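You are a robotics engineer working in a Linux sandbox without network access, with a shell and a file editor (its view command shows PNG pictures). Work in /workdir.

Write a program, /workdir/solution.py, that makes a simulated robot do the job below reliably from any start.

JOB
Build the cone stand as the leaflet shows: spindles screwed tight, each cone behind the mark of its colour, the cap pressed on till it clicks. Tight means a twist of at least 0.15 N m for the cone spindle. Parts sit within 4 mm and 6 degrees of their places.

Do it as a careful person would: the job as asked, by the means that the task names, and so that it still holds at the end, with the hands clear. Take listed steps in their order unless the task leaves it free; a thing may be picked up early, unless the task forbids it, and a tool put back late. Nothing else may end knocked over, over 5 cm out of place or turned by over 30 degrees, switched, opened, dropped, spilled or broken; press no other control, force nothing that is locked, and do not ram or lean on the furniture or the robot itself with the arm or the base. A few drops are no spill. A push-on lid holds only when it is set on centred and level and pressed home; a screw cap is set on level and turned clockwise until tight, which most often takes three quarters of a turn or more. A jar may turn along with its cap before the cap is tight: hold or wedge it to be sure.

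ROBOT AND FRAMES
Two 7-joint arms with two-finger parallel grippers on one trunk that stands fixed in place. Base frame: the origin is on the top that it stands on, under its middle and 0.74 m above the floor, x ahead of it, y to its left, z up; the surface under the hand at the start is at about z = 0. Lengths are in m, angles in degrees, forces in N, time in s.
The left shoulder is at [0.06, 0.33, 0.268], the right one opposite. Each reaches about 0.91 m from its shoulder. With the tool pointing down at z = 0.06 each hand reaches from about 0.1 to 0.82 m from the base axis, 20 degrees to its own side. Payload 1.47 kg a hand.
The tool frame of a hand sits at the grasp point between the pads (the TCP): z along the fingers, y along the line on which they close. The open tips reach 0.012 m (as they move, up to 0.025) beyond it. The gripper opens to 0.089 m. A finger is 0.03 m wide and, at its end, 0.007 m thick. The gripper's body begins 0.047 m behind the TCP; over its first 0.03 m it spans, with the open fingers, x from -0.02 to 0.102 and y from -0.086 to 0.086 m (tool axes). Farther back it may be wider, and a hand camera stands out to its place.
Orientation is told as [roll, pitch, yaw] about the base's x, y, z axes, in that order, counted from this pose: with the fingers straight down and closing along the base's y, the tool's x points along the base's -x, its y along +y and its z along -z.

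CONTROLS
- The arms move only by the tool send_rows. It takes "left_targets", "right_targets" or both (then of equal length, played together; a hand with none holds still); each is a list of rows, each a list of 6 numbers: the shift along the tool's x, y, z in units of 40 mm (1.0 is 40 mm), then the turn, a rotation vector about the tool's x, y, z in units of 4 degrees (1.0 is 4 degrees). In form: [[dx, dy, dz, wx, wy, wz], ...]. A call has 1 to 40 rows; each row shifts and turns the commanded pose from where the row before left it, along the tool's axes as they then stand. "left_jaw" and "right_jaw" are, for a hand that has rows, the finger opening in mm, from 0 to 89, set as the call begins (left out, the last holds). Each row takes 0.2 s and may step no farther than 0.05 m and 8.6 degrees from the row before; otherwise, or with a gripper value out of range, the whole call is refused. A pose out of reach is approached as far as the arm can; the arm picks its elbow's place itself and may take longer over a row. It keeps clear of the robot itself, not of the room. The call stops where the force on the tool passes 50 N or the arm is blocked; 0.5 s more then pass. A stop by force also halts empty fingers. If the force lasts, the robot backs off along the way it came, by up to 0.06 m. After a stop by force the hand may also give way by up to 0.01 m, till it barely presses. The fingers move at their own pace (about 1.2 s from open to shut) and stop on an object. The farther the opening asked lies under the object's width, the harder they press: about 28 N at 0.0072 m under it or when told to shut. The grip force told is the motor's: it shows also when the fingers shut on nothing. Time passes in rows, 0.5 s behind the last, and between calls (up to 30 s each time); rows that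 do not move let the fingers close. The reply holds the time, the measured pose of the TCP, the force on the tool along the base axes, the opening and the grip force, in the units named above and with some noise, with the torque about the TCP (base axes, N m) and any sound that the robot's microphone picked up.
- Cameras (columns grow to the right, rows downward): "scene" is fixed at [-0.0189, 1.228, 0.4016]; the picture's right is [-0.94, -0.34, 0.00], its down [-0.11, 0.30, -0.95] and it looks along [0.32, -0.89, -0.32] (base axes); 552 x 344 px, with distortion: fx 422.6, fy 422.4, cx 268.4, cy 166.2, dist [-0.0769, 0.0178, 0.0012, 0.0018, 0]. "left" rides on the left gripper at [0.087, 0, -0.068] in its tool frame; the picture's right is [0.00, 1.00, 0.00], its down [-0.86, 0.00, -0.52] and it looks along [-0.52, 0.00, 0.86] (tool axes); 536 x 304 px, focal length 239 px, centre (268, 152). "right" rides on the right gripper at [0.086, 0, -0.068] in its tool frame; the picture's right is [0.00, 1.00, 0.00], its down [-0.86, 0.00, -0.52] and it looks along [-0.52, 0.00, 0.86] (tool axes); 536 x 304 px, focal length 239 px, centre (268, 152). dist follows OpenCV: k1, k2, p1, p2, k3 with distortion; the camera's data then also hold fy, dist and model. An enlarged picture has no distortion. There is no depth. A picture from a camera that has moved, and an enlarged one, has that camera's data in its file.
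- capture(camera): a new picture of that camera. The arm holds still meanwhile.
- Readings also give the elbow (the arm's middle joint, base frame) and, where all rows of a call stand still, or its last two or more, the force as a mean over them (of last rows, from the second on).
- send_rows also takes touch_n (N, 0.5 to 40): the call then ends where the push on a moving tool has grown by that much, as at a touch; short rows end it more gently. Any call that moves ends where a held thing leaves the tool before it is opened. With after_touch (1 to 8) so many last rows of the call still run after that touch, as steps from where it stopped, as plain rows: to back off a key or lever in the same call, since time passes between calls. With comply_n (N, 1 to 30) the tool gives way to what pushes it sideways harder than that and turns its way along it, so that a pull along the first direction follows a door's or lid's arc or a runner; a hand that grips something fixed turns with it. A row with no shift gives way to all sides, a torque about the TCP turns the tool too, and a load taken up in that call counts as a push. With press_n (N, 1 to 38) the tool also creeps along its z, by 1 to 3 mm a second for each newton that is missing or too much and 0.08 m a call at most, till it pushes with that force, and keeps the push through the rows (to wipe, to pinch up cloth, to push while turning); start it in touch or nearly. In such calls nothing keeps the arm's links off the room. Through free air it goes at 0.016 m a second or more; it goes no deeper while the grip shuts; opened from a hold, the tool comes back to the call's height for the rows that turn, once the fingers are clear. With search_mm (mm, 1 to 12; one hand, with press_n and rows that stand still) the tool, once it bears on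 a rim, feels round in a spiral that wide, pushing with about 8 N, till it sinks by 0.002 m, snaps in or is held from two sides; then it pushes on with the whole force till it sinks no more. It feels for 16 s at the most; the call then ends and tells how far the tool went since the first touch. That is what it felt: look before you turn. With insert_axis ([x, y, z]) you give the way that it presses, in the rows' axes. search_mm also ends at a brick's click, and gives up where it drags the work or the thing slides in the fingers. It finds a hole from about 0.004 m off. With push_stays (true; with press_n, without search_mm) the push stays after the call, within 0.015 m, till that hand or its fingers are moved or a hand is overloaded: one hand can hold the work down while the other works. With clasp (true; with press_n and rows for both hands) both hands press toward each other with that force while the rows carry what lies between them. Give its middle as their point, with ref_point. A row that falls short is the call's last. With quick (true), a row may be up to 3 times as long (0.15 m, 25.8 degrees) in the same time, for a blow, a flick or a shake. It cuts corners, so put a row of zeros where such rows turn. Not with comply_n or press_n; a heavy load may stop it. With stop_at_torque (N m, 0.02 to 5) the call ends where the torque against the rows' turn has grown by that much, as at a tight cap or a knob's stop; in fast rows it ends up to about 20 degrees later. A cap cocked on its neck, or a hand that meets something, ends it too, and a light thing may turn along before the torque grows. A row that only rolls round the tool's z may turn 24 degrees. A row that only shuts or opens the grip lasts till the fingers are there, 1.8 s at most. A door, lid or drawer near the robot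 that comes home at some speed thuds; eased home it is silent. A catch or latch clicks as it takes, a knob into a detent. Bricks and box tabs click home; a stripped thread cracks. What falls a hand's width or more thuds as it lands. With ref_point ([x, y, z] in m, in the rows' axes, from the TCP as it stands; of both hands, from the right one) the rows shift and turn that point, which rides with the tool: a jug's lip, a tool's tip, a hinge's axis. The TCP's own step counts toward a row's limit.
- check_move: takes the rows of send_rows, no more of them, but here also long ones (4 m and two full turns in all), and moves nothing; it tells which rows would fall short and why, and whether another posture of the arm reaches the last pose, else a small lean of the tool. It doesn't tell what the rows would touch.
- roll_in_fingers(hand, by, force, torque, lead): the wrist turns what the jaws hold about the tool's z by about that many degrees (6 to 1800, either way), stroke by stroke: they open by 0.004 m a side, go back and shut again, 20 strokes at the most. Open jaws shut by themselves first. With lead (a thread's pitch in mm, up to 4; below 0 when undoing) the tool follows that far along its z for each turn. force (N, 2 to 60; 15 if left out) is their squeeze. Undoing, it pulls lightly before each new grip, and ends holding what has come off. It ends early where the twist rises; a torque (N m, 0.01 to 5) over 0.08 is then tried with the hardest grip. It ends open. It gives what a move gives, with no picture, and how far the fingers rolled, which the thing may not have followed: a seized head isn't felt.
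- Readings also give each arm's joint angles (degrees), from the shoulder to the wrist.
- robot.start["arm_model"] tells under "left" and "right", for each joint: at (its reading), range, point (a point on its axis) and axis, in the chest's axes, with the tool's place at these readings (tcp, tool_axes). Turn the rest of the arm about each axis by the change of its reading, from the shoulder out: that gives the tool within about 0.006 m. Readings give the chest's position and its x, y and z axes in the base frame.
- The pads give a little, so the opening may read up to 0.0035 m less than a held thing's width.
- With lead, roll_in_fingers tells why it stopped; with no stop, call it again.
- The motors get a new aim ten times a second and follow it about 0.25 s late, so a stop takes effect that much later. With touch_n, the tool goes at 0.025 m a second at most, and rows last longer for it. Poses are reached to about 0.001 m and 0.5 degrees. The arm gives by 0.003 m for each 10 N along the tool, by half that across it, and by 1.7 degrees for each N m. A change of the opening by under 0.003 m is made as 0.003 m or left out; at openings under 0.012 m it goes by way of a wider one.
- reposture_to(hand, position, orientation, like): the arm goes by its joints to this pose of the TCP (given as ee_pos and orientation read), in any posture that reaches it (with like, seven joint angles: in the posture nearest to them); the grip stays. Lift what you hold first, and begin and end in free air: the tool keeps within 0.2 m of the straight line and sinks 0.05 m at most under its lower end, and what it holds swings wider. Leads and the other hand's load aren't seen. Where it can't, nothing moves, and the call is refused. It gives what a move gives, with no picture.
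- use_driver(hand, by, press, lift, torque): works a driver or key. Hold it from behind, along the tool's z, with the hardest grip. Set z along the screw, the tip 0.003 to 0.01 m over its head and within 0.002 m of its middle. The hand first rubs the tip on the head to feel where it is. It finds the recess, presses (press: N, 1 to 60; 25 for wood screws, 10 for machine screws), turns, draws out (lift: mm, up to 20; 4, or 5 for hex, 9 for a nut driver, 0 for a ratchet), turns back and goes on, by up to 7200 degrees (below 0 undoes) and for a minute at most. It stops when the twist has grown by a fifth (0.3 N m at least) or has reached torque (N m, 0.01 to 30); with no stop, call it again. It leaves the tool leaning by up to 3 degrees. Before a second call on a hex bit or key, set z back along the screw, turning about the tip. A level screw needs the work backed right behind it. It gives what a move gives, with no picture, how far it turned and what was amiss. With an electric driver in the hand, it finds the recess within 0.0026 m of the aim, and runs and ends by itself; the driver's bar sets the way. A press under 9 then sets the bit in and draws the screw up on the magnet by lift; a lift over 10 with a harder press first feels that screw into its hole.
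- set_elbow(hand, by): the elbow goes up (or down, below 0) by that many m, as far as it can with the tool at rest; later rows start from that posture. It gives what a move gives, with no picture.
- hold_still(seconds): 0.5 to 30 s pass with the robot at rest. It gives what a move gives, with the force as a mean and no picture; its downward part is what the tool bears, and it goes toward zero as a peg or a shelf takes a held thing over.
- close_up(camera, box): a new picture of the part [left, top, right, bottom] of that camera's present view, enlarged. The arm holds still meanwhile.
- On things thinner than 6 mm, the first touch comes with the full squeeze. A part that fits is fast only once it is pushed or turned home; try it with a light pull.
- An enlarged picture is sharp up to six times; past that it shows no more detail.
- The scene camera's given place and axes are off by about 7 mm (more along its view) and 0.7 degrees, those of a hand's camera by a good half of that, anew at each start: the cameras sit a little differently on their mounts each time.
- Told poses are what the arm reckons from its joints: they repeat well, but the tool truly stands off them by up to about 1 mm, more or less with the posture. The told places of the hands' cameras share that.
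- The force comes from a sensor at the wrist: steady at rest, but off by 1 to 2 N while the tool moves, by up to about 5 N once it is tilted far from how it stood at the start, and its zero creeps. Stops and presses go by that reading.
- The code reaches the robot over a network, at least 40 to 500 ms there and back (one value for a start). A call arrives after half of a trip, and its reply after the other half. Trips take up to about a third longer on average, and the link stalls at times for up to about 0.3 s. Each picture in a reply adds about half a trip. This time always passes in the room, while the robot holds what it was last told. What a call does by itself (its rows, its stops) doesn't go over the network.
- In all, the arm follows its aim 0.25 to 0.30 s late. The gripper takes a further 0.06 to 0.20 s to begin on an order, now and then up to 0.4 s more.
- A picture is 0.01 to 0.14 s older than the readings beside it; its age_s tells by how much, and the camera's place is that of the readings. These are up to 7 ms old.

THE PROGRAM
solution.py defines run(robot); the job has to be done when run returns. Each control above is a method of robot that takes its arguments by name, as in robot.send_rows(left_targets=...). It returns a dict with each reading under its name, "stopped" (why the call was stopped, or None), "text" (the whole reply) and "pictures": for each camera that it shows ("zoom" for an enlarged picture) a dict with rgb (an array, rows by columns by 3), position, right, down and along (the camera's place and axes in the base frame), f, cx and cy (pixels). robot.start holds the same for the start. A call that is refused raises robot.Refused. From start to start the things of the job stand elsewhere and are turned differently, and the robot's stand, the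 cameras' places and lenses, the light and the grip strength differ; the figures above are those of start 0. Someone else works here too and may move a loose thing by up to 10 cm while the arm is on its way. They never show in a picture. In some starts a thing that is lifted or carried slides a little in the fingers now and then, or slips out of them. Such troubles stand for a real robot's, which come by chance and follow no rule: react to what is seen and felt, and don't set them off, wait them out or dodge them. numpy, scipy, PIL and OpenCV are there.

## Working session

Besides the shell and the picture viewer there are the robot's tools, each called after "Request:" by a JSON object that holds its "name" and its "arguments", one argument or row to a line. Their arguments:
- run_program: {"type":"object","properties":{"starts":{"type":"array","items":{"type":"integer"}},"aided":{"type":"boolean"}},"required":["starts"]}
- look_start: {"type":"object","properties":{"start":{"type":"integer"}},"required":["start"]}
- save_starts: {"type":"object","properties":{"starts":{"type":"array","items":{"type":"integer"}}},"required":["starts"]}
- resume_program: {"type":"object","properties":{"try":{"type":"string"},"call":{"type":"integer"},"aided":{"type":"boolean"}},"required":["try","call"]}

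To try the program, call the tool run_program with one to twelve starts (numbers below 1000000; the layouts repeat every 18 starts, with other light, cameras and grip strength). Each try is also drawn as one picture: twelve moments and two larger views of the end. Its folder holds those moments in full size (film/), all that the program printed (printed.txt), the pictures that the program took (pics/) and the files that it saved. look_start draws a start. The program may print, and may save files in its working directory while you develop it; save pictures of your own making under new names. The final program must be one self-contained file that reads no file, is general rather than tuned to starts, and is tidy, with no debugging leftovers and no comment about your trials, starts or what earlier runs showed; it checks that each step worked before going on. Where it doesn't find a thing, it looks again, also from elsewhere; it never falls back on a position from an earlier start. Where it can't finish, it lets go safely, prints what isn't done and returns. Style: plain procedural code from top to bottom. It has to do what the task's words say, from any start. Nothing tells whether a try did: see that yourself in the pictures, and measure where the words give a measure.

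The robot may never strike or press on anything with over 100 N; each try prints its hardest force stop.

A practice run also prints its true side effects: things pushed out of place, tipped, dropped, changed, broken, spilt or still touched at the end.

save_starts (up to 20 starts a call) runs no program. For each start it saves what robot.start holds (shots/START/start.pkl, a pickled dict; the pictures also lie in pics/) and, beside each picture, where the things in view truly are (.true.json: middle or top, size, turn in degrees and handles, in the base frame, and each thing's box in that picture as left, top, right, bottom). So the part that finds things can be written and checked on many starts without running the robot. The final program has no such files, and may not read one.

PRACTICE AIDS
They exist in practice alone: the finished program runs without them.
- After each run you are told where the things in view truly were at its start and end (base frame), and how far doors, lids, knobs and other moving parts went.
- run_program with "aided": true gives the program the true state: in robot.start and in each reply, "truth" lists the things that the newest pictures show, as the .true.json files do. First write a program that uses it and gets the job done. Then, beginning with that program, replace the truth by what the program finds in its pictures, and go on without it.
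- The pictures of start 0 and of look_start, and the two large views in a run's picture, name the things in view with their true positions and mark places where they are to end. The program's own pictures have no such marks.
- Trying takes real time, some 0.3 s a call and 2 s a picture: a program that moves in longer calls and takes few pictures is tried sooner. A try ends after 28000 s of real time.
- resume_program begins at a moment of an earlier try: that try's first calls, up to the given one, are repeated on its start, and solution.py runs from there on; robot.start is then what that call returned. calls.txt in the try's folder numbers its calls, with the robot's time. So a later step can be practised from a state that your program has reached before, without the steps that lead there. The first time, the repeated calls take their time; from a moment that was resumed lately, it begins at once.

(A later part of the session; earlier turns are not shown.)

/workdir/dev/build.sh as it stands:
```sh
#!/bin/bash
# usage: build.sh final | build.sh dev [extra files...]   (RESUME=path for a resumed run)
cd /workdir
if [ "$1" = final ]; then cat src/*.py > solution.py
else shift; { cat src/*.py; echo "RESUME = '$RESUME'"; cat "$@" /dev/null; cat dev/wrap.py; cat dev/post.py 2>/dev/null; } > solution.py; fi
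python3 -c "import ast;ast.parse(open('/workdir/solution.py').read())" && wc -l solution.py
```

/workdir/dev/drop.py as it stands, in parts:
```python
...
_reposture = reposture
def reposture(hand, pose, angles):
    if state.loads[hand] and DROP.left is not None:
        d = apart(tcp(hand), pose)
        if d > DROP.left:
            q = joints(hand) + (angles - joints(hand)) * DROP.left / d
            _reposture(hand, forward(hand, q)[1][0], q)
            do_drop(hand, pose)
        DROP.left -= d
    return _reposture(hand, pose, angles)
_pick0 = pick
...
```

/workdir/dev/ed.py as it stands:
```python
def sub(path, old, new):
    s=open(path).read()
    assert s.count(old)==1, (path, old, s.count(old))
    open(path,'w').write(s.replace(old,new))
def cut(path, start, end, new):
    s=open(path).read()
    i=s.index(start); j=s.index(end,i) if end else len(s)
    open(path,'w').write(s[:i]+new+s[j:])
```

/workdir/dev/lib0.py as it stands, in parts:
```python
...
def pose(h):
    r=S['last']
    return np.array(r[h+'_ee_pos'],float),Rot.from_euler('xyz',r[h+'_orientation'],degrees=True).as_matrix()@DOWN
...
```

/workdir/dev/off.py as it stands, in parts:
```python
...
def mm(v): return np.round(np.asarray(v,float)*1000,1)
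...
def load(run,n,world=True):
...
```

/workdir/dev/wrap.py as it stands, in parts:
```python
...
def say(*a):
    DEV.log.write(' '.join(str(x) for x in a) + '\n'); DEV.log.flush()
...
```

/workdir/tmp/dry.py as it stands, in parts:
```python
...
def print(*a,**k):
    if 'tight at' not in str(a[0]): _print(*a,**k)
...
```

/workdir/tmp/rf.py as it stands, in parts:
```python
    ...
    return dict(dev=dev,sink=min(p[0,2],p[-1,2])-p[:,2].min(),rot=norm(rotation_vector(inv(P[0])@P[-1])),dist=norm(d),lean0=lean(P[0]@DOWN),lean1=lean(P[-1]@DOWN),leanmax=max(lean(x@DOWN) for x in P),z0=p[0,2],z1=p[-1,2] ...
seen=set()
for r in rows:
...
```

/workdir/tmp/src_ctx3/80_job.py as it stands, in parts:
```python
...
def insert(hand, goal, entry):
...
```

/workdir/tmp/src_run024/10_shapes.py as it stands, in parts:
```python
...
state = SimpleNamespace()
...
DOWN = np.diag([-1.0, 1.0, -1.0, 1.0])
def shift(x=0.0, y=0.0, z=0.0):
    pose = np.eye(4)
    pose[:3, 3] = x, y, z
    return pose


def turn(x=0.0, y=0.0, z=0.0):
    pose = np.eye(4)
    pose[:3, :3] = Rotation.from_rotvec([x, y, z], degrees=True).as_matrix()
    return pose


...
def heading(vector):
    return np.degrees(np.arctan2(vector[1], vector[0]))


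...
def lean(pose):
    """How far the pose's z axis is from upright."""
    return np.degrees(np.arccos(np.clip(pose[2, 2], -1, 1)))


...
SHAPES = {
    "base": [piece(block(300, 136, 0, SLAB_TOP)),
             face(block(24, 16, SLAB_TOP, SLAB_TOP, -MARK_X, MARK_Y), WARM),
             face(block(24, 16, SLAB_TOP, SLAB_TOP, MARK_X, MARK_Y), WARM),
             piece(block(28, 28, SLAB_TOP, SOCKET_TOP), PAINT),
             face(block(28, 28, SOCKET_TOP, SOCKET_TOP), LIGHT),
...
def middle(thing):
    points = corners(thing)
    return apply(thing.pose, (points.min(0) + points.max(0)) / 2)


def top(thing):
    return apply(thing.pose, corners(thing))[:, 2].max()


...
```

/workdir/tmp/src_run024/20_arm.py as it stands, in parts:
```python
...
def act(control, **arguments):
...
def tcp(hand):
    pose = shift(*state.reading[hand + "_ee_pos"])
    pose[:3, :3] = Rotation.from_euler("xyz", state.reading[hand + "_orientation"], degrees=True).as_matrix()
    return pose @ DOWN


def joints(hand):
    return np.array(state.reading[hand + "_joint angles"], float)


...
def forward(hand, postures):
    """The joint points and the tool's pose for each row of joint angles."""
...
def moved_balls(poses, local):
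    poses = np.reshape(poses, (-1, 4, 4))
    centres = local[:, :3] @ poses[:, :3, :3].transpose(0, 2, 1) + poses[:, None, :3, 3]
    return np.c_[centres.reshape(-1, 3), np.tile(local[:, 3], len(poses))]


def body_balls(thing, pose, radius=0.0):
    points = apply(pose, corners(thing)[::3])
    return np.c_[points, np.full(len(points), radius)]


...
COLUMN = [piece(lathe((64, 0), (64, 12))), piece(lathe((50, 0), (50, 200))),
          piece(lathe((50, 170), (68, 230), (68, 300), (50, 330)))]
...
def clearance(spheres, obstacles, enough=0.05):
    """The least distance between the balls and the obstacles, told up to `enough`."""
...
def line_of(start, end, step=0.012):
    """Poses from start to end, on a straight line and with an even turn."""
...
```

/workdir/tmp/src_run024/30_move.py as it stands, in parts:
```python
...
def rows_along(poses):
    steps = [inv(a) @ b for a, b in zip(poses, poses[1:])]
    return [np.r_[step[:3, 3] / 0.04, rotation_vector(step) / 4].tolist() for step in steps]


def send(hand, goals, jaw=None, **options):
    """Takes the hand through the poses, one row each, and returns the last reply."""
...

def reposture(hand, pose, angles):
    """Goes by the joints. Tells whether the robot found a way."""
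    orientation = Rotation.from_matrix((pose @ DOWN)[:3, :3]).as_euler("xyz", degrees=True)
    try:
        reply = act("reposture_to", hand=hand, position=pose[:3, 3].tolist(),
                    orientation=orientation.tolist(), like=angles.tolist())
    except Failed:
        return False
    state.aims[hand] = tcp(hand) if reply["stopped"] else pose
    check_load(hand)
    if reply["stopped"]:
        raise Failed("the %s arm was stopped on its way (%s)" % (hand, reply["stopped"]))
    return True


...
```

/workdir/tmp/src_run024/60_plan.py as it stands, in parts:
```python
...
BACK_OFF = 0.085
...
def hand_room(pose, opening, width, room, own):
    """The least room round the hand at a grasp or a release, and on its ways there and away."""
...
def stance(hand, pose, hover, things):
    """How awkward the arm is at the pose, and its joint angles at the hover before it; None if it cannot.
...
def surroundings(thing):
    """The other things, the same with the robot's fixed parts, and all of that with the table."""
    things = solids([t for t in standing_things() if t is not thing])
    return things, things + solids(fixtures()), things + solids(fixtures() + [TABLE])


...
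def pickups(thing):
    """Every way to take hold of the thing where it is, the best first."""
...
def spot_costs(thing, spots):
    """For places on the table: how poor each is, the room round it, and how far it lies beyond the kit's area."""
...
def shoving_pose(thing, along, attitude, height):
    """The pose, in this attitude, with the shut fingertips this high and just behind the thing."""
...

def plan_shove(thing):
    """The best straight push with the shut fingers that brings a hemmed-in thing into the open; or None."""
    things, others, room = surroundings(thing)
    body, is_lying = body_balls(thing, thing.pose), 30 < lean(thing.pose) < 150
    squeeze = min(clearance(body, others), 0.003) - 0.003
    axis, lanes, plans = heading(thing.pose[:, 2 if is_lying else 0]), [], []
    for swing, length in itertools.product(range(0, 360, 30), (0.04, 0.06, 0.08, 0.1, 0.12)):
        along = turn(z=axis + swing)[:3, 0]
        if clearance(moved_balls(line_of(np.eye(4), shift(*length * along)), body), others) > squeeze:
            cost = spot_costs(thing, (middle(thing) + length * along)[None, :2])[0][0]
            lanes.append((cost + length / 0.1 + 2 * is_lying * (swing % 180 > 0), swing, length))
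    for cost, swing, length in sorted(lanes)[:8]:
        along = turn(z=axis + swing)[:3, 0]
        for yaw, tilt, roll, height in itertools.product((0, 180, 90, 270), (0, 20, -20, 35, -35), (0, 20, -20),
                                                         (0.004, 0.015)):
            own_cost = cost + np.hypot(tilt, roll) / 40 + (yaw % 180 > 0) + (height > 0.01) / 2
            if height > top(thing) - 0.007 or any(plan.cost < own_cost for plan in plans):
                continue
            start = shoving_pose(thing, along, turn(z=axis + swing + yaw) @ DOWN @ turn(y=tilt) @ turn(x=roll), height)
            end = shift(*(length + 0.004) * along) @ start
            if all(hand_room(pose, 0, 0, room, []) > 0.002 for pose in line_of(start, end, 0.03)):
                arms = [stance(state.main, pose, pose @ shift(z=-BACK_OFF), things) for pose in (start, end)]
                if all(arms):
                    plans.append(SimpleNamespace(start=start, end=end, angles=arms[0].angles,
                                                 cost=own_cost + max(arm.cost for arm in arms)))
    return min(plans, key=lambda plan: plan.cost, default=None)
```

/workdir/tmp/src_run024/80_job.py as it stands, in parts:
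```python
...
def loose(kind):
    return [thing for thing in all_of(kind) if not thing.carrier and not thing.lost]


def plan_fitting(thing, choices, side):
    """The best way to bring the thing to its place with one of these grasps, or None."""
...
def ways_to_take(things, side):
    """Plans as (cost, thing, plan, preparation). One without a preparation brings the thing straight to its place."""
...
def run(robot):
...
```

```bash
cd /workdir && cat > tmp/p3.py <<'EOF'
exec(open('/workdir/dev/off.py').read())
def ck(p):
    keep,_=pickle.load(open(p,'rb'));vars(state).update(keep)
    for t in state.things: t.pieces=SHAPES[t.kind]
    for arm in state.arms.values(): arm.column.pieces=COLUMN
if sys.argv[0].endswith('p3.py'):
    ck('/workdir/runs/024_start121/c244.pkl')
    for t in state.things: print(t.kind,mm(middle(t)),t.lost,bool(t.carrier))
    sp=loose('spindle')[0];p0=sp.pose
    for dy in (-.12,-.1,-.08,-.06,-.04,0,.04):
        sp.pose=shift(0,dy)@p0;t0=time.time();ch=pickups(sp);pl=plan_fitting(sp,ch,1)
        print(dy,len(ch),[(p.tilt,round(p.cost,1)) for p in ch[:3]],pl and round(pl.cost,1),round(spot_costs(sp,middle(sp)[None,:2])[0][0],1),round(time.time()-t0,1))
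    sp.pose=p0
    thing=sp;things, others, room = surroundings(thing);body=body_balls(thing,thing.pose);squeeze = min(clearance(body, others), 0.003) - 0.003;axis=heading(thing.pose[:,2]);print(axis,squeeze)
    for swing, length in itertools.product(range(0, 360, 30), (0.04, 0.06, 0.08, 0.1, 0.12)):
        along = turn(z=axis + swing)[:3, 0]
        if clearance(moved_balls(line_of(np.eye(4), shift(*length * along)), body), others) > squeeze:
            cost = spot_costs(thing, (middle(thing) + length * along)[None, :2])[0][0];print(swing,length,round(cost + length / 0.1 + 2 * (swing % 180 > 0),1))
EOF
python3 tmp/p3.py; cat >> tmp/rf.py <<'EOF'
EOF
sed -i 's/^seen=set()/if len(sys.argv)>1:\n    for r in rows:\n        if eval(sys.argv[1]): print(r[0],r[1],r[2][0],r[3].astype(int),r[4].astype(int),r[5],r[6])\n    sys.exit()\nseen=set()/' tmp/rf.py; python3 tmp/rf.py "r[3][5]*r[4][5]<0 and '121' not in r[0]" | sed 's/  */ /g' | head -30
```

```text
base [225.2 449.9  26. ] False False
leaflet [613.6 416.6 132.3] False False
backdrop [820.4 415.9 500. ] False False
red cone [399.8 567.1  86. ] False False
yellow cone [415.4 425.   86. ] False False
rack [383.8 278.9  16.5] False False
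dish [225.  364.9  25. ] False True
dish [225.3 534.9  25. ] False True
bar [158.9  88.8   8. ] False False
lower pole [385.2 324.2  87. ] False False
upper pole [384.7 236.1  94. ] False False
spindle [343.4 250.   10.2] False False
spindle [225.3 534.9  79.5] False True
cap [291.5 233.9   9. ] False False
-0.12 58 [(90, np.float64(0.5)), (90, np.float64(0.9)), (75, np.float64(1.1))] 4.8 1.9 7.6
-0.1 52 [(90, np.float64(0.7)), (90, np.float64(0.9)), (75, np.float64(1.2))] 4.7 2.5 7.4
-0.08 31 [(90, np.float64(1.0)), (90, np.float64(1.1)), (75, np.float64(1.2))] 4.7 3.1 7.5
-0.06 12 [(75, np.float64(1.6)), (90, np.float64(1.8)), (65, np.float64(1.9))] 5.0 3.7 7.0
-0.04 4 [(55, np.float64(4.1)), (65, np.float64(4.5)), (np.int64(-55), np.float64(5.5))] 6.7 4.1 6.5
0 0 [] None 4.4 6.4
0.04 0 [] None 4.4 7.0
-88.04601992085239 -0.0030263823804954045
0 0.04 4.5
0 0.06 4.3
0 0.08 4.0
0 0.1 3.6
0 0.12 3.1
180 0.04 4.8
180 0.06 5.3
180 0.08 5.6
180 0.1 5.6
180 0.12 5.4
210 0.04 6.7
210 0.06 7.5
240 0.04 7.0
270 0.04 7.6
270 0.06 8.5
270 0.08 8.8
270 0.1 9.0
270 0.12 9.3
300 0.04 7.2
300 0.06 7.9
330 0.04 6.3
330 0.06 6.1
5012 227
022_start76 283 l [-63 -13 0 151 0 33 2] [-69 -15 6 173 0 -12 3] True 67.6
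022_start82 634 r [ 45 -49 -1 134 85 4 43] [ 55 -43 -3 133 125 -42 66] True 41.3
022_start82 655 r [ 51 -38 -3 122 126 -45 60] [ 45 -42 -3 125 83 3 40] True 88.9
023_start104 308 l [-10 -36 12 142 -50 32 -20] [-33 -43 26 148 -96 -9 15] True 88.9
023_start104 331 l [-43 -42 24 124 -92 -4 30] [-21 -52 13 130 -47 42 16] True 29.9
024_start120 296 l [-54 13 -11 124 0 42 -6] [-47 -13 -20 168 0 -4 -9] True 30.0
```

```bash
cd /workdir && cat > dev/e_ref.py <<'EOF'
def resumed():
    h = 'left'; state.aims[h] = tcp(h)
    def go(q, **k):
        pose = forward(h, q)[1][0]
        o = Rotation.from_matrix((pose @ DOWN)[:3, :3]).as_euler("xyz", degrees=True)
        kw = dict(hand=h, position=pose[:3, 3].tolist(), orientation=o.tolist(), like=np.array(q, float).tolist()); kw.update(k)
        if kw['like'] is None: del kw['like']
        try:
            act('reposture_to', **kw); state.aims[h] = pose; say('OK', o.round()); return True
        except Failed as e:
            say('NO', o.round(), mm(pose[:3, 3])); return False
    q0 = joints(h); q1 = np.array([1, -45, 10, 125, -65, 25, 4.])
    way = forward(h, np.linspace(q0, q1, 12))[1]
    say(act('check_move', left_targets=rows_along([tcp(h)] + list(way[1:])))['text'])
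    go(q1)
    for f in (0.1, 0.2, 0.3, 0.4, 0.5, 0.6, 0.8, 1):
        go(q0 + f * (q1 - q0))
    go(q1, like=None)
    say('back'); go(q0)
    for q in ([-14, -50, 13, 129, -102, 20, 32], [-14, -50, 13, 129, -102, 45, 32], [-14, -50, 13, 129, -60, -11, 32], [6, -33, 12, 138, -49, 31, -16], [-21, -52, 13, 130, -47, 42, 16], [0, -30, 0, 120, 0, 70, 0]):
        if go(np.array(q, float)): go(q0)
    say('rows')
    way = forward(h, np.linspace(joints(h), [6, -33, 12, 138, -49, 31, -16], 25))[1]
    send(h, list(way[1:]))
    go(np.array([0, -30, 0, 120, 0, 70, 0.]))
EOF
RESUME=/workdir/runs/024_start121/c244.pkl dev/build.sh dev dev/e_ref.py; grep -n "^335\b\|^ *335" runs/024_start121/calls.txt | cut -c1-200
```

```text
2408 solution.py
335:335 674.0 s close_up
```

Request:
{"name": "resume_program", "arguments": {
  "try": "024_start121",
  "call": 335,
  "aided": true
}}

```text
start 121: the program ran to its end; ended at 686 s after 23 calls; force stops 0; side effects: ts spindle is still touched; picture: runs/025_start121/film.png
truly, at the start (base frame, m): cone dish middle [0.061, 0.763, 0.007], turned -124.0 degrees; thread cone middle [0.416, 0.425, 0.084], turned -9.0 degrees; cone dish middle [0.3, 0.8, 0.007], turned -43.0 degrees; thread cone middle [0.4, 0.567, 0.084], turned 30.0 degrees; lower pole middle [0.385, 0.325, 0.087], turned -90.0 degrees; upper pole middle [0.385, 0.235, 0.094], turned -90.0 degrees; thread guide bar middle [0.159, 0.088, 0.008], turned -88.0 degrees; cone spindle middle [0.247, 0.21, 0.01], turned 83.0 degrees; cone spindle middle [0.343, 0.25, 0.01], turned -88.0 degrees; pole cap middle [0.292, 0.234, 0.009], turned 2.0 degrees; base foam middle [0.29, -0.095, 0.012], turned 0.0 degrees; leaflet middle [0.613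, 0.417, 0.133], turned -95.0 degrees; latex layer middle [0.29, -0.183, 0.012], turned 0.0 degrees; pocket spring middle [0.355, -0.274, 0.05], turned 70.0 degrees; cone stand base middle [0.225, 0.45, 0.026], turned -90.0 degrees
truly, at the end (base frame, m): cone dish middle [0.224, 0.365, 0.025], turned 151.0 degrees; thread cone middle [0.416, 0.425, 0.084], turned -9.0 degrees; cone dish middle [0.225, 0.536, 0.025], turned -56.0 degrees; thread cone middle [0.4, 0.567, 0.084], turned 30.0 degrees; lower pole middle [0.385, 0.325, 0.087], turned -90.0 degrees; upper pole middle [0.385, 0.235, 0.094], turned -90.0 degrees; thread guide bar middle [0.159, 0.088, 0.008], turned -88.0 degrees; cone spindle middle [0.225, 0.535, 0.079], turned 56.0 degrees; cone spindle middle [0.499, 0.33, 0.411], turned 165.0 degrees; pole cap middle [0.292, 0.234, 0.009], turned 2.0 degrees; leaflet middle [0.613, 0.417, 0.133], turned -95.0 degrees
```

```bash
cd /workdir; cut -c1-260 runs/025_start121/log.txt
```

```text
every row is in reach
#246 reposture_to {'like': [1, -45, 10, 125, -65, 25, 4]} REFUSED the robot refused: it found no way there; nothing moved
NO [-91.  24. 104.] [464.7 254.1 675.4]
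#247 t659 repost l {like: [-14, -50, 14, 129, -98, -8, 29]} p[445.2 187.8 636.1] F[0.1, -0.7, -1.1] M[-0.04, -0.08, 0.27] g23.9 q[-15 -50 14 129 -96 -9 27]  
OK [-97.  10.  84.]
#248 t660 repost l {like: [-13, -49, 13, 128, -94, -5, 26]} p[447.4 193.2 650.3] F[-0.4, -0.7, -1.0] M[-0.05, -0.04, 0.28] g23.9 q[-13 -49 13 128 -96 -5 28]  
OK [-99.  11.  86.]
#249 t661 repost l {like: [-11, -49, 13, 128, -90, -1, 24]} p[449.5 198.4 661.2] F[-0.1, -0.5, -1.1] M[-0.05, -0.05, 0.25] g23.9 q[-10 -48 12 128 -91  0 24]  
OK [-100.   13.   87.]
#250 t662 repost l {like: [-9, -48, 12, 128, -87, 3, 21]} p[451.6 206.6 671.1] F[-0.1, -0.5, -1.0] M[-0.05, -0.04, 0.28] g23.9 q[ -9 -48 12 128 -86  3 20]  
OK [-100.   15.   89.]
#251 t663 repost l {like: [-8, -48, 12, 127, -83, 6, 18]} p[453.4 214.9 678.1] F[0.0, -0.2, -0.9] M[-0.04, -0.03, 0.23] g23.9 q[ -8 -48 12 127 -82  6 17]  
OK [-100.   17.   91.]
#252 t664 repost l {like: [-6, -47, 12, 127, -80, 10, 15]} p[455.8 222.8 683. ] F[0.0, -0.8, -0.9] M[-0.04, -0.04, 0.31] g23.9 q[ -6 -47 12 127 -80 10 15]  
OK [-100.   19.   94.]
#253 t665 repost l {like: [-2, -46, 11, 126, -72, 18, 10]} p[460.6 239.5 684. ] F[-0.4, -0.8, -0.4] M[-0.05, 0.05, 0.28] g23.9 q[ -3 -46 11 126 -72 17 10]  
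OK [-97.  22.  98.]
#254 t666 repost l {like: [1, -45, 10, 125, -65, 25, 4]} p[464.8 254.3 675.2] F[-0.1, -0.7, -0.7] M[-0.01, 0.01, 0.27] g23.9 q[ 2 -45 10 125 -66 26  5]  
OK [-91.  24. 104.]
#255 t667 repost l {} p[464.6 254.  675.1] F[-0.2, -0.6, -0.6] M[-0.01, 0.02, 0.26] g23.9 q[ 8 -44  7 124 -71 30  7]  
OK [-91.  24. 104.]
back
#256 reposture_to {'like': [-16, -50, 14, 129, -101, -12, 32]} REFUSED the robot refused: it found no way there; nothing moved
NO [-95.   8.  83.] [442.3 183.7 620.9]
#257 t669 repost l {like: [-14, -50, 13, 129, -102, 20, 32]} p[452.4 308.4 680.8] F[-0.1, -0.7, -0.4] M[-0.06, 0.05, 0.28] g23.9 q[ -13 -50  12 129 -102  21  31]  
OK [-107.   14.  109.]
#258 t670 repost l {like: [-16, -50, 14, 129, -101, -12, 32]} p[442.7 184.  620.6] F[-0.3, -0.4, -0.6] M[-0.03, 0.02, 0.24] g23.9 q[-13 -50 13 130 -99 -10 28]  
OK [-95.   8.  83.]
#259 t672 repost l {like: [-14, -50, 13, 129, -102, 45, 32]} p[409.9 406.6 715.5] F[0.3, -0.6, -0.3] M[-0.1, 0.05, 0.26] g23.9 q[ -15 -50  13 129 -101  44  32]  
OK [-115.   22.  130.]
#260 t675 repost l {like: [-16, -50, 14, 129, -101, -12, 32]} p[441.7 182.8 621.2] F[-0.9, -0.3, -0.4] M[-0.03, 0.04, 0.24] g23.9 q[-20 -51 15 130 -98 -15 30]  
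OK [-95.   8.  83.]
#261 t676 repost l {like: [-14, -50, 13, 129, -60, -11, 32]} p[424.5 180.2 711.6] F[0.0, -0.9, -0.8] M[-0.08, -0.02, 0.32] g23.9 q[-14 -50 13 129 -61 -11 33]  
OK [-111.   48.   68.]
#262 t678 repost l {like: [-16, -50, 14, 129, -101, -12, 32]} p[443.2 184.4 620. ] F[0.0, -0.8, -0.9] M[-0.04, -0.01, 0.28] g23.9 q[-16 -50 14 131 -96 -12 27]  
OK [-95.   8.  83.]
#263 reposture_to {'like': [6, -33, 12, 138, -49, 31, -16]} REFUSED the robot refused: it found no way there; nothing moved
NO [-59.   5. 109.] [518.2 228.1 423.9]
#264 reposture_to {'like': [-21, -52, 13, 130, -47, 42, 16]} REFUSED the robot refused: it found no way there; nothing moved
NO [-72.  47. 149.] [415.9 429.8 617. ]
#265 reposture_to {'like': [0, -30, 0, 120, 0, 70, 0]} REFUSED the robot refused: it found no way there; nothing moved
NO [  0.  20. 180.] [457.2 329.9 419.6]
rows
#266 t684 send_r l {targets: 24} p[518.2 228.5 423.4] F[-0.4, 0.0, -0.2] M[0.0, 0.03, 0.1] g23.9 q[ 8 -33 11 138 -50 32 -15]  
#267 t686 repost l {like: [0, -30, 0, 120, 0, 70, 0]} p[456.9 330.4 419.6] F[-0.3, 0.3, -0.1] M[-0.04, -0.02, 0.01] g23.9 q[ 0 -30  0 120  0 70  0]  
OK [  0.  20. 180.]
END real 940 calls 267 views 0
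```

```bash
cd /workdir && cat > tmp/e1.py <<'EOF'
import sys; sys.path.insert(0,'/workdir/dev')
from ed import *
M='/workdir/src/30_move.py'
sub(M,'''def reposture(hand, pose, angles):
    """Goes by the joints. Tells whether the robot found a way."""''','''def reposture(hand, pose, angles, splits=3):
    """Goes by the joints, in shorter stretches if the robot asks for that. Tells whether it found a way."""''')
sub(M,'''    except Failed:
        return False
    state.aims[hand] = tcp(hand) if''','''    except Failed:
        between = (joints(hand) + angles) / 2
        return (splits > 0 and reposture(hand, forward(hand, between)[1][0], between, splits - 1)
                and reposture(hand, pose, angles, splits - 1))
    state.aims[hand] = tcp(hand) if''')
sub('/workdir/dev/drop.py','def reposture(hand, pose, angles):','def reposture(hand, pose, angles, splits=3):')
sub('/workdir/dev/drop.py','return _reposture(hand, pose, angles)','return _reposture(hand, pose, angles, splits)')
EOF
python3 tmp/e1.py; cat > tmp/p4.py <<'EOF'
exec(open('/workdir/tmp/p3.py').read())
ck('/workdir/runs/024_start121/c244.pkl')
thing=loose('spindle')[0];things, others, room = surroundings(thing);axis=heading(thing.pose[:,2]);swing=0
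along = turn(z=axis + swing)[:3, 0]
for yaw, tilt, roll, height in itertools.product((0, 180, 90, 270), (0, 20, -20, 35, -35), (0, 20, -20,30,-30),(0.004, 0.015)):
    if height > top(thing) - 0.007: continue
    start = shoving_pose(thing, along, turn(z=axis + swing + yaw) @ DOWN @ turn(y=tilt) @ turn(x=roll), height)
    end = shift(*(0.12 + 0.004) * along) @ start
    r=[hand_room(pose, 0, 0, room, []) for pose in line_of(start, end, 0.03)]
    if min(r)>-.002:
        arms = [stance(state.main, pose, pose @ shift(z=-BACK_OFF), things) for pose in (start, end)]
        print(yaw,tilt,roll,height,mm(r),[a and (round(a.cost,1),a.angles.round()) for a in arms])
EOF
python3 tmp/p4.py
```

```text
0 0 -20 0.004 [4.  4.  4.  2.  1.4 2.8] [None, (np.float64(3.2), array([ 54.,  -9.,  -4., 151., 146., -30.,  -9.]))]
0 0 -20 0.015 [5.  9.1 8.5 2.  1.4 7.4] [(np.float64(3.2), array([ 35., -26., -15., 160., 151., -30., -45.])), (np.float64(3.2), array([  0., -53.,  51., 174.,  44.,  37., 101.]))]
0 20 -20 0.004 [4.  4.  2.3 1.6 3.1 3.4] [(np.float64(2.9), array([ 161.,   85., -101.,  175.,   63.,   62.,   78.])), (np.float64(2.4), array([ 165.,   50., -106.,  161.,   28.,   44.,  117.]))]
0 20 -20 0.015 [ 9.6  9.   2.   1.6  7.3 12.6] [(np.float64(3.0), array([ 159.,   91., -103.,  173.,   63.,   68.,   76.])), (np.float64(2.6), array([-13., -48.,  71., 160.,  23.,  45., 120.]))]
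0 20 -30 0.004 [4.  4.  4.  4.  3.9 4. ] [(np.float64(3.5), array([ 99.,  -9., -32., 171., 116., -45.,  32.])), (np.float64(2.9), array([172.,  94., -90., 164.,  67.,  67.,  99.]))]
0 20 -30 0.015 [10.9 10.3  9.7  9.2  8.6 13.3] [(np.float64(3.6), array([103., -12., -37., 169., 117., -49.,  29.])), (np.float64(2.9), array([ -3., -59.,  78., 167.,  33.,  42., 122.]))]
0 -20 -20 0.004 [4.  4.  4.  4.  1.9 1.7] [(np.float64(3.5), array([ 59., -62., -61., 163., 124., -43., -40.])), (np.float64(2.7), array([ 64., -32., -35., 163., 142., -20., -22.]))]
0 -20 -20 0.015 [6.1 5.2 8.9 8.3 2.  1.7] [(np.float64(4.2), array([-159.,   99.,  101.,  178.,  -69.,   73.,  114.])), (np.float64(2.6), array([ 66., -35., -35., 162., 141., -23., -21.]))]
0 35 -20 0.004 [4.  4.  1.7 3.5 3.3 3.3] [(np.float64(2.4), array([162.,  61., -99., 170.,  31.,  46., 106.])), (np.float64(2.3), array([153.,  56., -90., 149.,  24.,  55., 120.]))]
0 35 -20 0.015 [ 9.6  3.9  1.4  6.9  7.2 11.4] [(np.float64(2.4), array([ 163.,   62., -102.,  169.,   29.,   49.,  106.])), (np.float64(2.3), array([153.,  56., -92., 148.,  23.,  57., 120.]))]
0 35 -30 0.004 [4.  4.  4.  3.9 4.  4. ] [None, (np.float64(2.7), array([164.,  64., -87., 155.,  31.,  51., 122.]))]
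0 35 -30 0.015 [10.7 10.1  9.5  8.9  8.4 13.2] [(np.float64(3.8), array([ -1., -86.,  94., 174.,  55.,  60.,  99.])), (np.float64(2.8), array([165.,  64., -89., 154.,  29.,  53., 122.]))]
0 -35 -20 0.004 [1.7 1.9 2.2 2.5 2.8 1.4] [(np.float64(1.6), array([-39., -29.,  -0., 173.,  52.,  54.,  21.])), (np.float64(2.4), array([ 67., -55., -61., 167., 128., -22., -30.]))]
0 -35 -20 0.015 [9.9 5.5 5.2 8.  4.2 1.5] [(np.float64(1.5), array([-39., -32.,  -1., 173.,  49.,  56.,  24.])), (np.float64(2.3), array([ 67., -57., -59., 166., 130., -25., -30.]))]
180 0 20 0.004 [4.  4.  4.  2.  1.4 2.8] [(np.float64(3.4), array([ -26.,  -25.,   20.,  160., -157.,  -26.,   66.])), (np.float64(2.5), array([ 34., -38.,  -2., 177., -27.,  28., -33.]))]
180 0 20 0.015 [5.  9.1 8.5 2.  1.4 7.4] [(np.float64(2.7), array([ -42.,  -31.,   29.,  161., -143.,  -32.,   48.])), (np.float64(1.6), array([ 43., -41., -13., 175., -37.,  34., -27.]))]
180 20 20 0.004 [4.  4.  4.  4.  1.9 1.7] [(np.float64(3.3), array([-159.,  107.,   94.,  178.,  -76.,   81.,  -64.])), None]
180 20 20 0.015 [6.1 5.2 8.9 8.3 2.  1.7] [(np.float64(3.6), array([-159.,   98.,  101.,  178.,  -68.,   73.,  -66.])), None]
180 -20 20 0.004 [4.  4.  2.3 1.6 3.1 3.4] [(np.float64(1.6), array([ 28., -43.,  -1., 178., -41.,  44., -34.])), (np.float64(1.3), array([ 54., -19.,  -4., 160., -40.,  49., -12.]))]
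180 -20 20 0.015 [ 9.6  9.   2.   1.6  7.3 12.6] [(np.float64(1.5), array([ 31., -45.,  -2., 177., -40.,  48., -34.])), (np.float64(1.1), array([ 54., -19.,  -3., 158., -38.,  51., -14.]))]
180 -20 30 0.004 [4.  4.  4.  4.  3.9 4. ] [(np.float64(2.6), array([ -38.,  -60.,   61.,  167., -133.,  -32.,   66.])), (np.float64(1.8), array([ 66., -22.,  -9., 166., -54.,  51.,   4.]))]
180 -20 30 0.015 [10.9 10.3  9.7  9.2  8.6 13.3] [(np.float64(2.6), array([ -38.,  -63.,   60.,  166., -133.,  -36.,   66.])), (np.float64(1.5), array([ 51., -23.,   7., 165., -46.,  49.,  -2.]))]
180 35 20 0.004 [4.  4.  4.  4.  3.5 1.4] [(np.float64(2.6), array([-164.,   80.,   91.,  173.,  -54.,   56.,  -87.])), (np.float64(3.1), array([-128.,   22.,   92.,  167., -128.,  -22.,   14.]))]
180 35 20 0.015 [9.9 5.5 5.2 8.  4.2 1.5] [(np.float64(2.7), array([-164.,   85.,   92.,  172.,  -54.,   61.,  -84.])), (np.float64(3.1), array([-134.,   22.,  101.,  166., -132.,  -25.,   21.]))]
180 -35 20 0.004 [4.  4.  1.7 3.5 3.3 3.3] [(np.float64(1.6), array([ 27., -24.,  17., 169., -42.,  52., -21.])), (np.float64(1.0), array([ 47.,  -2.,  12., 148., -39.,  62.,  -9.]))]
180 -35 20 0.015 [ 9.6  3.9  1.4  6.9  7.2 11.4] [(np.float64(1.3), array([ 38., -25.,   6., 167., -44.,  57., -20.])), (np.float64(1.1), array([ 41.,  -3.,  18., 146., -37.,  64., -10.]))]
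180 -35 30 0.004 [4.  4.  4.  3.9 4.  4. ] [(np.float64(1.9), array([ 42., -29.,   9., 176., -53.,  54.,  -7.])), (np.float64(1.4), array([ 72.,  -4.,  -7., 153., -48.,  62.,   3.]))]
180 -35 30 0.015 [10.7 10.1  9.5  8.9  8.4 13.2] [(np.float64(1.7), array([ 46., -31.,   6., 175., -51.,  57.,  -9.])), (np.float64(1.2), array([ 48.,  -6.,  18., 152., -45.,  62.,  -0.]))]
90 -20 0 0.004 [ 0.7  0.2 -0.  -0.1 -0.1  4. ] [(np.float64(3.3), array([ -30.,  -27.,   23.,  160., -153.,  -27.,  -29.])), (np.float64(2.2), array([  48.,  -39.,  -19.,  175.,  -44.,   34., -111.]))]
90 -20 0 0.015 [ 7.4 10.7  6.1  4.4  3.5 13.6] [(np.float64(2.9), array([ -49.,  -35.,   34.,  162., -136.,  -35.,  -48.])), (np.float64(2.0), array([  45.,  -41.,  -13.,  174.,  -37.,   35., -115.]))]
90 -20 20 0.004 [ 0.4  0.1 -0.1 -0.1 -0.1  4. ] [(np.float64(2.8), array([-51., -55.,  35., 178.,  66.,  63., 112.])), (np.float64(2.9), array([ 70., -34., -41., 162., 139., -21.,  63.]))]
90 -20 20 0.015 [ 7.  10.4  5.6  4.   3.   6.4] [(np.float64(2.4), array([-46., -56.,  29., 178.,  61.,  62., 117.])), (np.float64(2.9), array([ 71., -36., -40., 161., 139., -24.,  64.]))]
90 -20 -20 0.004 [ 0.5  0.2 -0.1 -0.1 -0.1  2.1] [(np.float64(1.9), array([  28.,  -40.,    0.,  176.,  -40.,   45., -117.])), (np.float64(1.6), array([ 55., -17.,  -5., 158., -39.,  51., -96.]))]
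90 -20 -20 0.015 [ 7.2  7.5  6.4  4.2  3.2 12.3] [(np.float64(1.7), array([  31.,  -41.,   -1.,  175.,  -39.,   48., -117.])), (np.float64(1.3), array([ 48., -18.,   3., 157., -35.,  52., -99.]))]
90 -20 30 0.004 [ 0.3 -0.  -0.1 -0.1 -0.1  4. ] [(np.float64(2.0), array([-30., -33.,  -3., 174.,  47.,  49., 110.])), (np.float64(2.9), array([ 74., -51., -60., 164., 128., -24.,  56.]))]
90 -20 30 0.015 [6.8 9.5 5.7 3.8 2.8 4.1] [(np.float64(1.8), array([-33., -35.,  -1., 173.,  46.,  53., 111.])), (np.float64(2.4), array([ 74., -52., -58., 163., 131., -27.,  54.]))]
90 -20 -30 0.004 [ 0.5  0.1 -0.1 -0.1 -0.1  1.8] [(np.float64(1.7), array([  37.,  -25.,    2.,  168.,  -45.,   53., -102.])), (np.float64(1.5), array([ 61.,  -5.,  -6., 148., -37.,  60., -92.]))]
90 -20 -30 0.015 [ 7.   3.5  6.   4.   3.  10.5] [(np.float64(1.6), array([  38.,  -26.,    2.,  166.,  -42.,   56., -104.])), (np.float64(1.4), array([ 53.,  -5.,   3., 147., -36.,  62., -93.]))]
90 -35 -20 0.004 [4. 4. 4. 4. 4. 4.] [(np.float64(3.1), array([ -35.,  -66.,   67.,  167., -132.,  -33.,   -4.])), (np.float64(2.4), array([ 92., -20., -31., 163., -60.,  61., -64.]))]
90 -35 -20 0.015 [ 9.  10.7 10.2  6.   5.  13.6] [(np.float64(3.3), array([ -36.,  -69.,   66.,  165., -131.,  -37.,   -6.])), (np.float64(2.1), array([ 33., -22.,  30., 164., -40.,  47., -80.]))]
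90 -35 -30 0.004 [4. 4. 4. 4. 4. 4.] [(np.float64(3.1), array([ 99., -41., -50., 173., -73.,  83., -64.])), (np.float64(1.4), array([ 50.,  -4.,  16., 153., -47.,  61., -69.]))]
90 -35 -30 0.015 [ 8.7 10.4 11.9  5.7  4.7 12.1] [(np.float64(1.9), array([ 57., -30.,  -5., 174., -56.,  61., -76.])), (np.float64(1.7), array([ 80.,  -5., -14., 152., -47.,  65., -69.]))]
```

```bash
cd /workdir && cat > tmp/e1.py <<'EOF'
import sys; sys.path.insert(0,'/workdir/dev')
from ed import *
P='/workdir/src/60_plan.py'
cut(P,'def plan_shove(',None,'''def taking_cost(thing, pose):
    """How hard it would be to take the thing if it lay at this pose."""
    before, thing.pose = thing.pose, pose
    costs = [pickup.cost for pickup in pickups(thing)]
    thing.pose = before
    return min(costs + [10])


def lanes(thing):
    """Free ways for the thing along the table, as (cost, direction, length), the best first."""
    others, body = surroundings(thing)[1], body_balls(thing, thing.pose)
    squeeze = min(clearance(body, others), 0.003) - 0.003
    is_lying, found = 30 < lean(thing.pose) < 150, []
    for swing, length in itertools.product(range(0, 360, 30), (0.04, 0.06, 0.08, 0.1, 0.12)):
        direction = heading(thing.pose[:, 2 if is_lying else 0]) + swing
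        way = length * turn(z=direction)[:3, 0]
        if clearance(moved_balls(line_of(np.eye(4), shift(*way)), body), others) > squeeze:
            cost = spot_costs(thing, (middle(thing) + way)[None, :2])[0][0]
            found.append((cost + length / 0.1 + 2 * is_lying * (swing % 180 > 0), direction, length))
    return sorted(found)[:10]


def shoves_along(thing, direction, length):
    """The easiest way to push the thing that far with the shut fingers, if there is one."""
    things, _, room = surroundings(thing)
    along, plans = turn(z=direction)[:3, 0], []
    for yaw, tilt, roll, height in itertools.product((0, 180, 90, 270), (0, 20, -20, 35, -35), (0, 20, -20, 30, -30),
                                                     (0.004, 0.015)):
        cost = np.hypot(tilt, roll) / 40 + (yaw % 180 > 0) + (height > 0.01) / 2
        if height > top(thing) - 0.007 or any(plan.cost < cost for plan in plans):
            continue
        start = shoving_pose(thing, along, turn(z=direction + yaw) @ DOWN @ turn(y=tilt) @ turn(x=roll), height)
        end = shift(*(length + 0.004) * along) @ start
        if all(hand_room(pose, 0, 0, room, []) > 0.002 for pose in line_of(start, end, 0.03)):
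            arms = [stance(state.main, pose, pose @ shift(z=-BACK_OFF), things) for pose in (start, end)]
            if all(arms):
                plans.append(SimpleNamespace(start=start, end=end, angles=arms[0].angles,
                                             cost=cost + max(arm.cost for arm in arms)))
    return min(plans, key=lambda plan: plan.cost, default=None)


def plan_shove(thing):
    """The best straight push that brings a hemmed-in thing to where it can be taken; or None."""
    best = None
    for cost, direction, length in lanes(thing):
        plan = (not best or cost < best.cost) and shoves_along(thing, direction, length)
        if plan:
            plan.cost += cost + taking_cost(thing, shift(*(plan.end - plan.start)[:3, 3]) @ thing.pose) / 2
            best = min(best or plan, plan, key=lambda option: option.cost)
    return best


''')
sub(P,'def shoves_along(','def shove_along(')
sub(P,'and shoves_along(','and shove_along(')
sub(P,'with the shut fingers, if there is one.','with the shut fingers; or None.')
EOF
python3 tmp/e1.py; cat > tmp/p4.py <<'EOF'
exec(open('/workdir/tmp/p3.py').read())
ck('/workdir/runs/024_start121/c244.pkl')
thing=loose('spindle')[0];t0=time.time();p=plan_shove(thing);print(p.cost,mm(p.start[:3,3]),mm(p.end[:3,3]),p.angles.round(),time.time()-t0)
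t0=time.time()
for c,t,pl,prep in ways_to_take([thing],1): print(round(c,1),t.kind,prep and prep.__name__)
print(time.time()-t0)
import cProfile;cProfile.run('pickups(thing)',sort='cumtime')
EOF
python3 tmp/p4.py | head -30 | cut -c1-150; tail -c 300 src/60_plan.py | cat -A | tail -4
```

```text
6.416969811056185 [329.  315.5  30.4] [333.3 191.5  30.4] [ 42. -29.   9. 176. -53.  54.  -7.] 96.01283550262451
11.2 spindle shove
103.43628907203674
         5080810 function calls in 8.896 seconds

   Ordered by: cumulative time

   ncalls  tottime  percall  cumtime  percall filename:lineno(function)
        1    0.000    0.000    8.896    8.896 {built-in method builtins.exec}
        1    0.000    0.000    8.895    8.895 <string>:1(<module>)
        1    0.000    0.000    8.895    8.895 <string>:1523(pickups)
        1    0.088    0.088    8.895    8.895 <string>:1496(grasps_by)
     2496    0.046    0.000    8.737    0.004 <string>:1452(hand_room)
     5004    2.780    0.001    4.731    0.001 <string>:429(clearance)
     7488    0.781    0.000    3.008    0.000 <string>:446(line_of)
   664755    1.291    0.000    1.291    0.000 {method 'reduce' of 'numpy.ufunc' objects}
    97660    0.680    0.000    0.871    0.000 <string>:46(turn)
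     7488    0.239    0.000    0.726    0.000 <string>:56(rotation_vector)
   210164    0.082    0.000    0.655    0.000 {method 'all' of 'numpy.ndarray' objects}
     4992    0.220    0.000    0.653    0.000 <string>:358(hand_balls)
   225140    0.057    0.000    0.598    0.000 _methods.py:66(_all)
    86433    0.285    0.000    0.515    0.000 _linalg.py:2623(norm)
   210344    0.319    0.000    0.435    0.000 _twodim_base_impl.py:176(eye)
   210164    0.079    0.000    0.374    0.000 {method 'any' of 'numpy.ndarray' objects}
     2496    0.038    0.000    0.366    0.000 <string>:1446(padded_hand)
   105196    0.099    0.000    0.319    0.000 <string>:40(shift)
     7488    0.160    0.000    0.310    0.000 numeric.py:2373(isclose)
    71509    0.032    0.000    0.299    0.000 {method 'max' of 'numpy.ndarray' objects}
   210164    0.051    0.000    0.294    0.000 _methods.py:57(_any)
    71509    0.019    0.000    0.267    0.000 _methods.py:41(_amax)
            best = min(best or plan, plan, key=lambda option: option.cost)$
    return best$
$
$Exception ignored on flushing sys.stdout:
BrokenPipeError: [Errno 32] Broken pipe
```

```bash
cd /workdir && grep -n -B22 -A14 "jams above" runs/024_start109/log.txt | cut -c1-200; grep -h "NOTE twist" runs/024_start109/log.txt runs/024_start115/log.txt | tr '\n' ';'
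```

```text
584-#582 t1028 send_r l {targets: 1} p[226.3 365.1 170.6] F[0.1, 0.2, -1.3] M[-0.08, 0.01, 0.0] g48.3 q[-11 -70 -1 173 -1 77 -1]  
585-#583 t1030 send_r l {targets: 10, touch_n: 4} p[226.8 365.3 170.1] F[0.1, 0.1, 0.1] M[-0.07, -0.03, -0.01] g48.3 q[-11 -70 -1 173 -1 77 -1] STOP stopped in row 6 (left hand): the force on the tool
586-#584 t1031 hold_s l {seconds: 0.5} p[226.  364.9 169.8] F[0.6, 0.3, 0.0] M[-0.05, -0.01, 0.01] g48.3 q[-11 -70 -1 173 -1 77 -1]  
587-#585 t1032 send_r l {targets: 1} p[225.  363.9 170.3] F[0.0, -0.3, -1.8] M[0.01, 0.0, 0.0] g48.3 q[-11 -70 -1 173 -1 78 -1]  
588-#586 t1034 send_r l {targets: 9, touch_n: 4} p[226.  364.4 169.5] F[0.0, 0.3, 0.5] M[-0.03, 0.03, -0.01] g48.3 q[-11 -70 -1 173 -1 77 -1] STOP stopped in row 6 (left hand): the force on the tool c
589-#587 t1035 hold_s l {seconds: 0.5} p[225.4 364.7 169.8] F[-0.2, 0.5, -0.1] M[-0.09, 0.03, 0.0] g48.3 q[-11 -70 -1 173 -1 77 -1]  
590-#588 t1036 send_r l {targets: 1} p[224.5 365.4 171.4] F[0.2, 0.1, -1.2] M[-0.06, 0.02, -0.01] g48.3 q[-11 -71 -1 173 -1 78 -1]  
591-#589 t1038 send_r l {targets: 10, touch_n: 4} p[224.5 365.4 169.6] F[-0.1, -0.2, 0.5] M[-0.06, 0.01, 0.0] g48.3 q[-11 -71 -1 173 -1 78 -1] STOP stopped in row 6 (left hand): the force on the tool 
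592-#590 t1040 hold_s l {seconds: 0.5} p[224.6 365.4 169.6] F[0.0, -0.4, 0.3] M[-0.03, 0.03, 0.0] g48.3 q[-11 -71 -1 173 -1 78 -1]  
593-#591 t1041 send_r l {targets: 1} p[223.8 364.8 170. ] F[0.1, -0.1, -1.2] M[-0.04, 0.01, 0.0] g48.3 q[-11 -71 -1 173 -1 78 -1]  
594-#592 t1043 send_r l {targets: 9, touch_n: 4} p[224.5 364.9 169.5] F[0.2, 0.2, 0.1] M[-0.07, 0.03, -0.01] g48.3 q[-11 -71 -1 173 -1 78 -1] STOP stopped in row 6 (left hand): the force on the tool c
595-#593 t1044 hold_s l {seconds: 0.5} p[224.5 364.9 169.5] F[-0.1, 0.2, 0.0] M[-0.07, -0.01, -0.01] g48.3 q[-11 -71 -1 173 -1 78 -1]  
596-#594 t1045 send_r l {targets: 1} p[224.1 364.7 170.3] F[-0.1, 0.1, -1.0] M[-0.07, -0.02, -0.01] g48.3 q[-11 -71 -1 173 -1 78 -1]  
597-#595 t1047 send_r l {targets: 9, touch_n: 4} p[225.  364.9 169.8] F[0.2, 0.2, 0.3] M[-0.07, -0.02, 0.0] g48.3 q[-11 -71 -1 173 -1 78 -1] STOP stopped in row 6 (left hand): the force on the tool ch
598-#596 t1048 hold_s l {seconds: 0.5} p[225.  364.9 169.8] F[0.2, 0.5, 0.1] M[-0.11, 0.0, -0.01] g48.3 q[-11 -71 -1 173 -1 78 -1]  
599-#597 t1049 send_r l {targets: 1} p[224.1 364.3 170.4] F[0.2, 0.3, -1.6] M[-0.09, 0.02, 0.0] g48.3 q[-11 -71 -1 173 -1 78 -1]  
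600-#598 t1051 send_r l {targets: 9, touch_n: 4} p[224.5 364.7 169.8] F[0.3, 0.3, -0.2] M[-0.07, -0.02, 0.01] g48.3 q[-11 -71 -1 173 -1 78 -1] STOP stopped in row 5 (left hand): the force on the tool 
601-#599 t1052 hold_s l {seconds: 0.5} p[224.5 364.7 169.8] F[0.4, 0.3, -0.3] M[-0.05, -0.02, 0.0] g48.3 q[-11 -71 -1 173 -1 78 -1]  
602-#600 t1053 send_r l {targets: 1} p[223.9 365.  170.2] F[0.6, 0.4, -1.6] M[-0.1, 0.06, 0.0] g48.3 q[-11 -71 -1 173 -1 78 -1]  
603-#601 t1055 send_r l {targets: 9, touch_n: 4} p[224.6 365.1 169.5] F[0.1, 0.0, -0.1] M[-0.05, -0.03, -0.01] g48.3 q[-11 -71 -1 173 -1 78 -1] STOP stopped in row 5 (left hand): the force on the tool
604-#602 t1056 hold_s l {seconds: 0.5} p[224.5 365.1 169.5] F[0.1, 0.3, -0.2] M[-0.08, -0.05, 0.0] g48.3 q[-11 -71 -1 173 -1 78 -1]  
605-#603 t1057 send_r l {targets: 1} p[223.5 364.6 170.2] F[0.1, 0.2, -1.4] M[-0.07, 0.0, 0.0] g48.3 q[-11 -71 -1 173 -1 78 -1]  
606:PRINT Trouble: the red cone jams above its place.
607-#604 t1066 send_r l {targets: 40, touch_n: 6} p[222.7 364.6 290.8] F[0.1, -0.1, -1.6] M[-0.03, 0.01, 0.0] g48.3 q[-11 -66 -1 152 -1 94 -1]  
608-#605 t1069 send_r l {targets: 9, touch_n: 6} p[223.1 364.8 318.2] F[0.4, 0.2, -1.3] M[-0.08, 0.04, -0.01] g48.3 q[-11 -64 -1 147 -1 97 -1]  
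609-#606 t1070 send_r l {targets: 1} p[223.  364.8 317.9] F[0.4, 0.1, -1.3] M[-0.06, 0.05, -0.01] g48.3 q[-11 -64 -1 147 -1 97 -1]  
610-   match o64 v92 red cone sup 0.59 n 116 share 0.57 d [0.2 0.1 0.1] [-0.   0.1  0. ] at [222.9 364.8 173.4]
611-   match o65 v92 red cone sup 0.91 n 122 share 0.60 d [0.7 0.1 4.3] [ 0.  -0.4  0. ] at [222.1 364.6 169.2]
612-#608 t1073 repost l {like: [-13, -63, 0, 146, 1, 97, -63]} p[225.1 365.8 320.9] F[0.2, 0.1, -1.0] M[-0.07, 0.02, 0.0] g48.3 q[-12 -63  0 146  0 97 -62]  
613-#609 t1074 send_r l {targets: 1} p[225.1 365.8 320.9] F[0.2, 0.1, -1.3] M[-0.06, 0.02, 0.0] g48.3 q[-12 -63  0 146  0 97 -62]  
614-   match o66 v93 red cone sup 0.91 n 122 share 0.60 d [-0. -0.  0.] [-0.  0.  0.] at [225.4 365.4 172.2]
615-#611 t1075 send_r l {targets: 2} p[163.  314.4 320.3] F[0.4, 0.4, -1.2] M[-0.09, 0.06, 0.0] g48.3 q[-10 -78  5 148  6 109 -57]  
616-   match o67 v94 base sup 0.96 n 108 share 0.64 d [0.1 0.3 0. ] [ 0.   0.  -0.1] at [225.5 450.    0. ]
617-#613 t1077 send_r l {targets: 3} p[225.5 365.7 320.5] F[0.5, -0.1, -1.5] M[-0.03, 0.06, 0.0] g48.3 q[-11 -63 -1 146  0 97 -62]  
618-#614 t1078 hold_s l {seconds: 0.5} p[225.1 365.5 320.2] F[0.4, 0.0, -1.3] M[-0.05, 0.05, 0.0] g48.3 q[-11 -63 -1 146  0 97 -62]  
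619-#615 t1081 send_r l {targets: 9, touch_n: 5} p[225.2 365.7 281.5] F[0.5, 0.2, -1.0] M[-0.07, 0.07, 0.0] g48.3 q[-11 -66 -1 153  0 92 -62]  
620-#616 t1082 send_r l {targets: 3} p[224.8 365.9 284. ] F[0.6, 0.1, -1.1] M[-0.06, 0.07, -0.01] g48.3 q[-11 -66 -1 153  0 93 -62]  
NOTE twist 0.02 rest 0.01;NOTE twist 0.17 rest 0.01;NOTE twist 0.18 rest 0.0;NOTE twist 0.15 rest 0.01;NOTE twist 0.17 rest 0.0;NOTE twist 0.17 rest 0.0;NOTE twist 0.17 rest -0.01;NOTE twist 0.03 rest -0.01;NOTE twist 0.19 rest -0.01;NOTE twist 0.19 rest -0.01;NOTE twist 0.21 rest -0.02;
```

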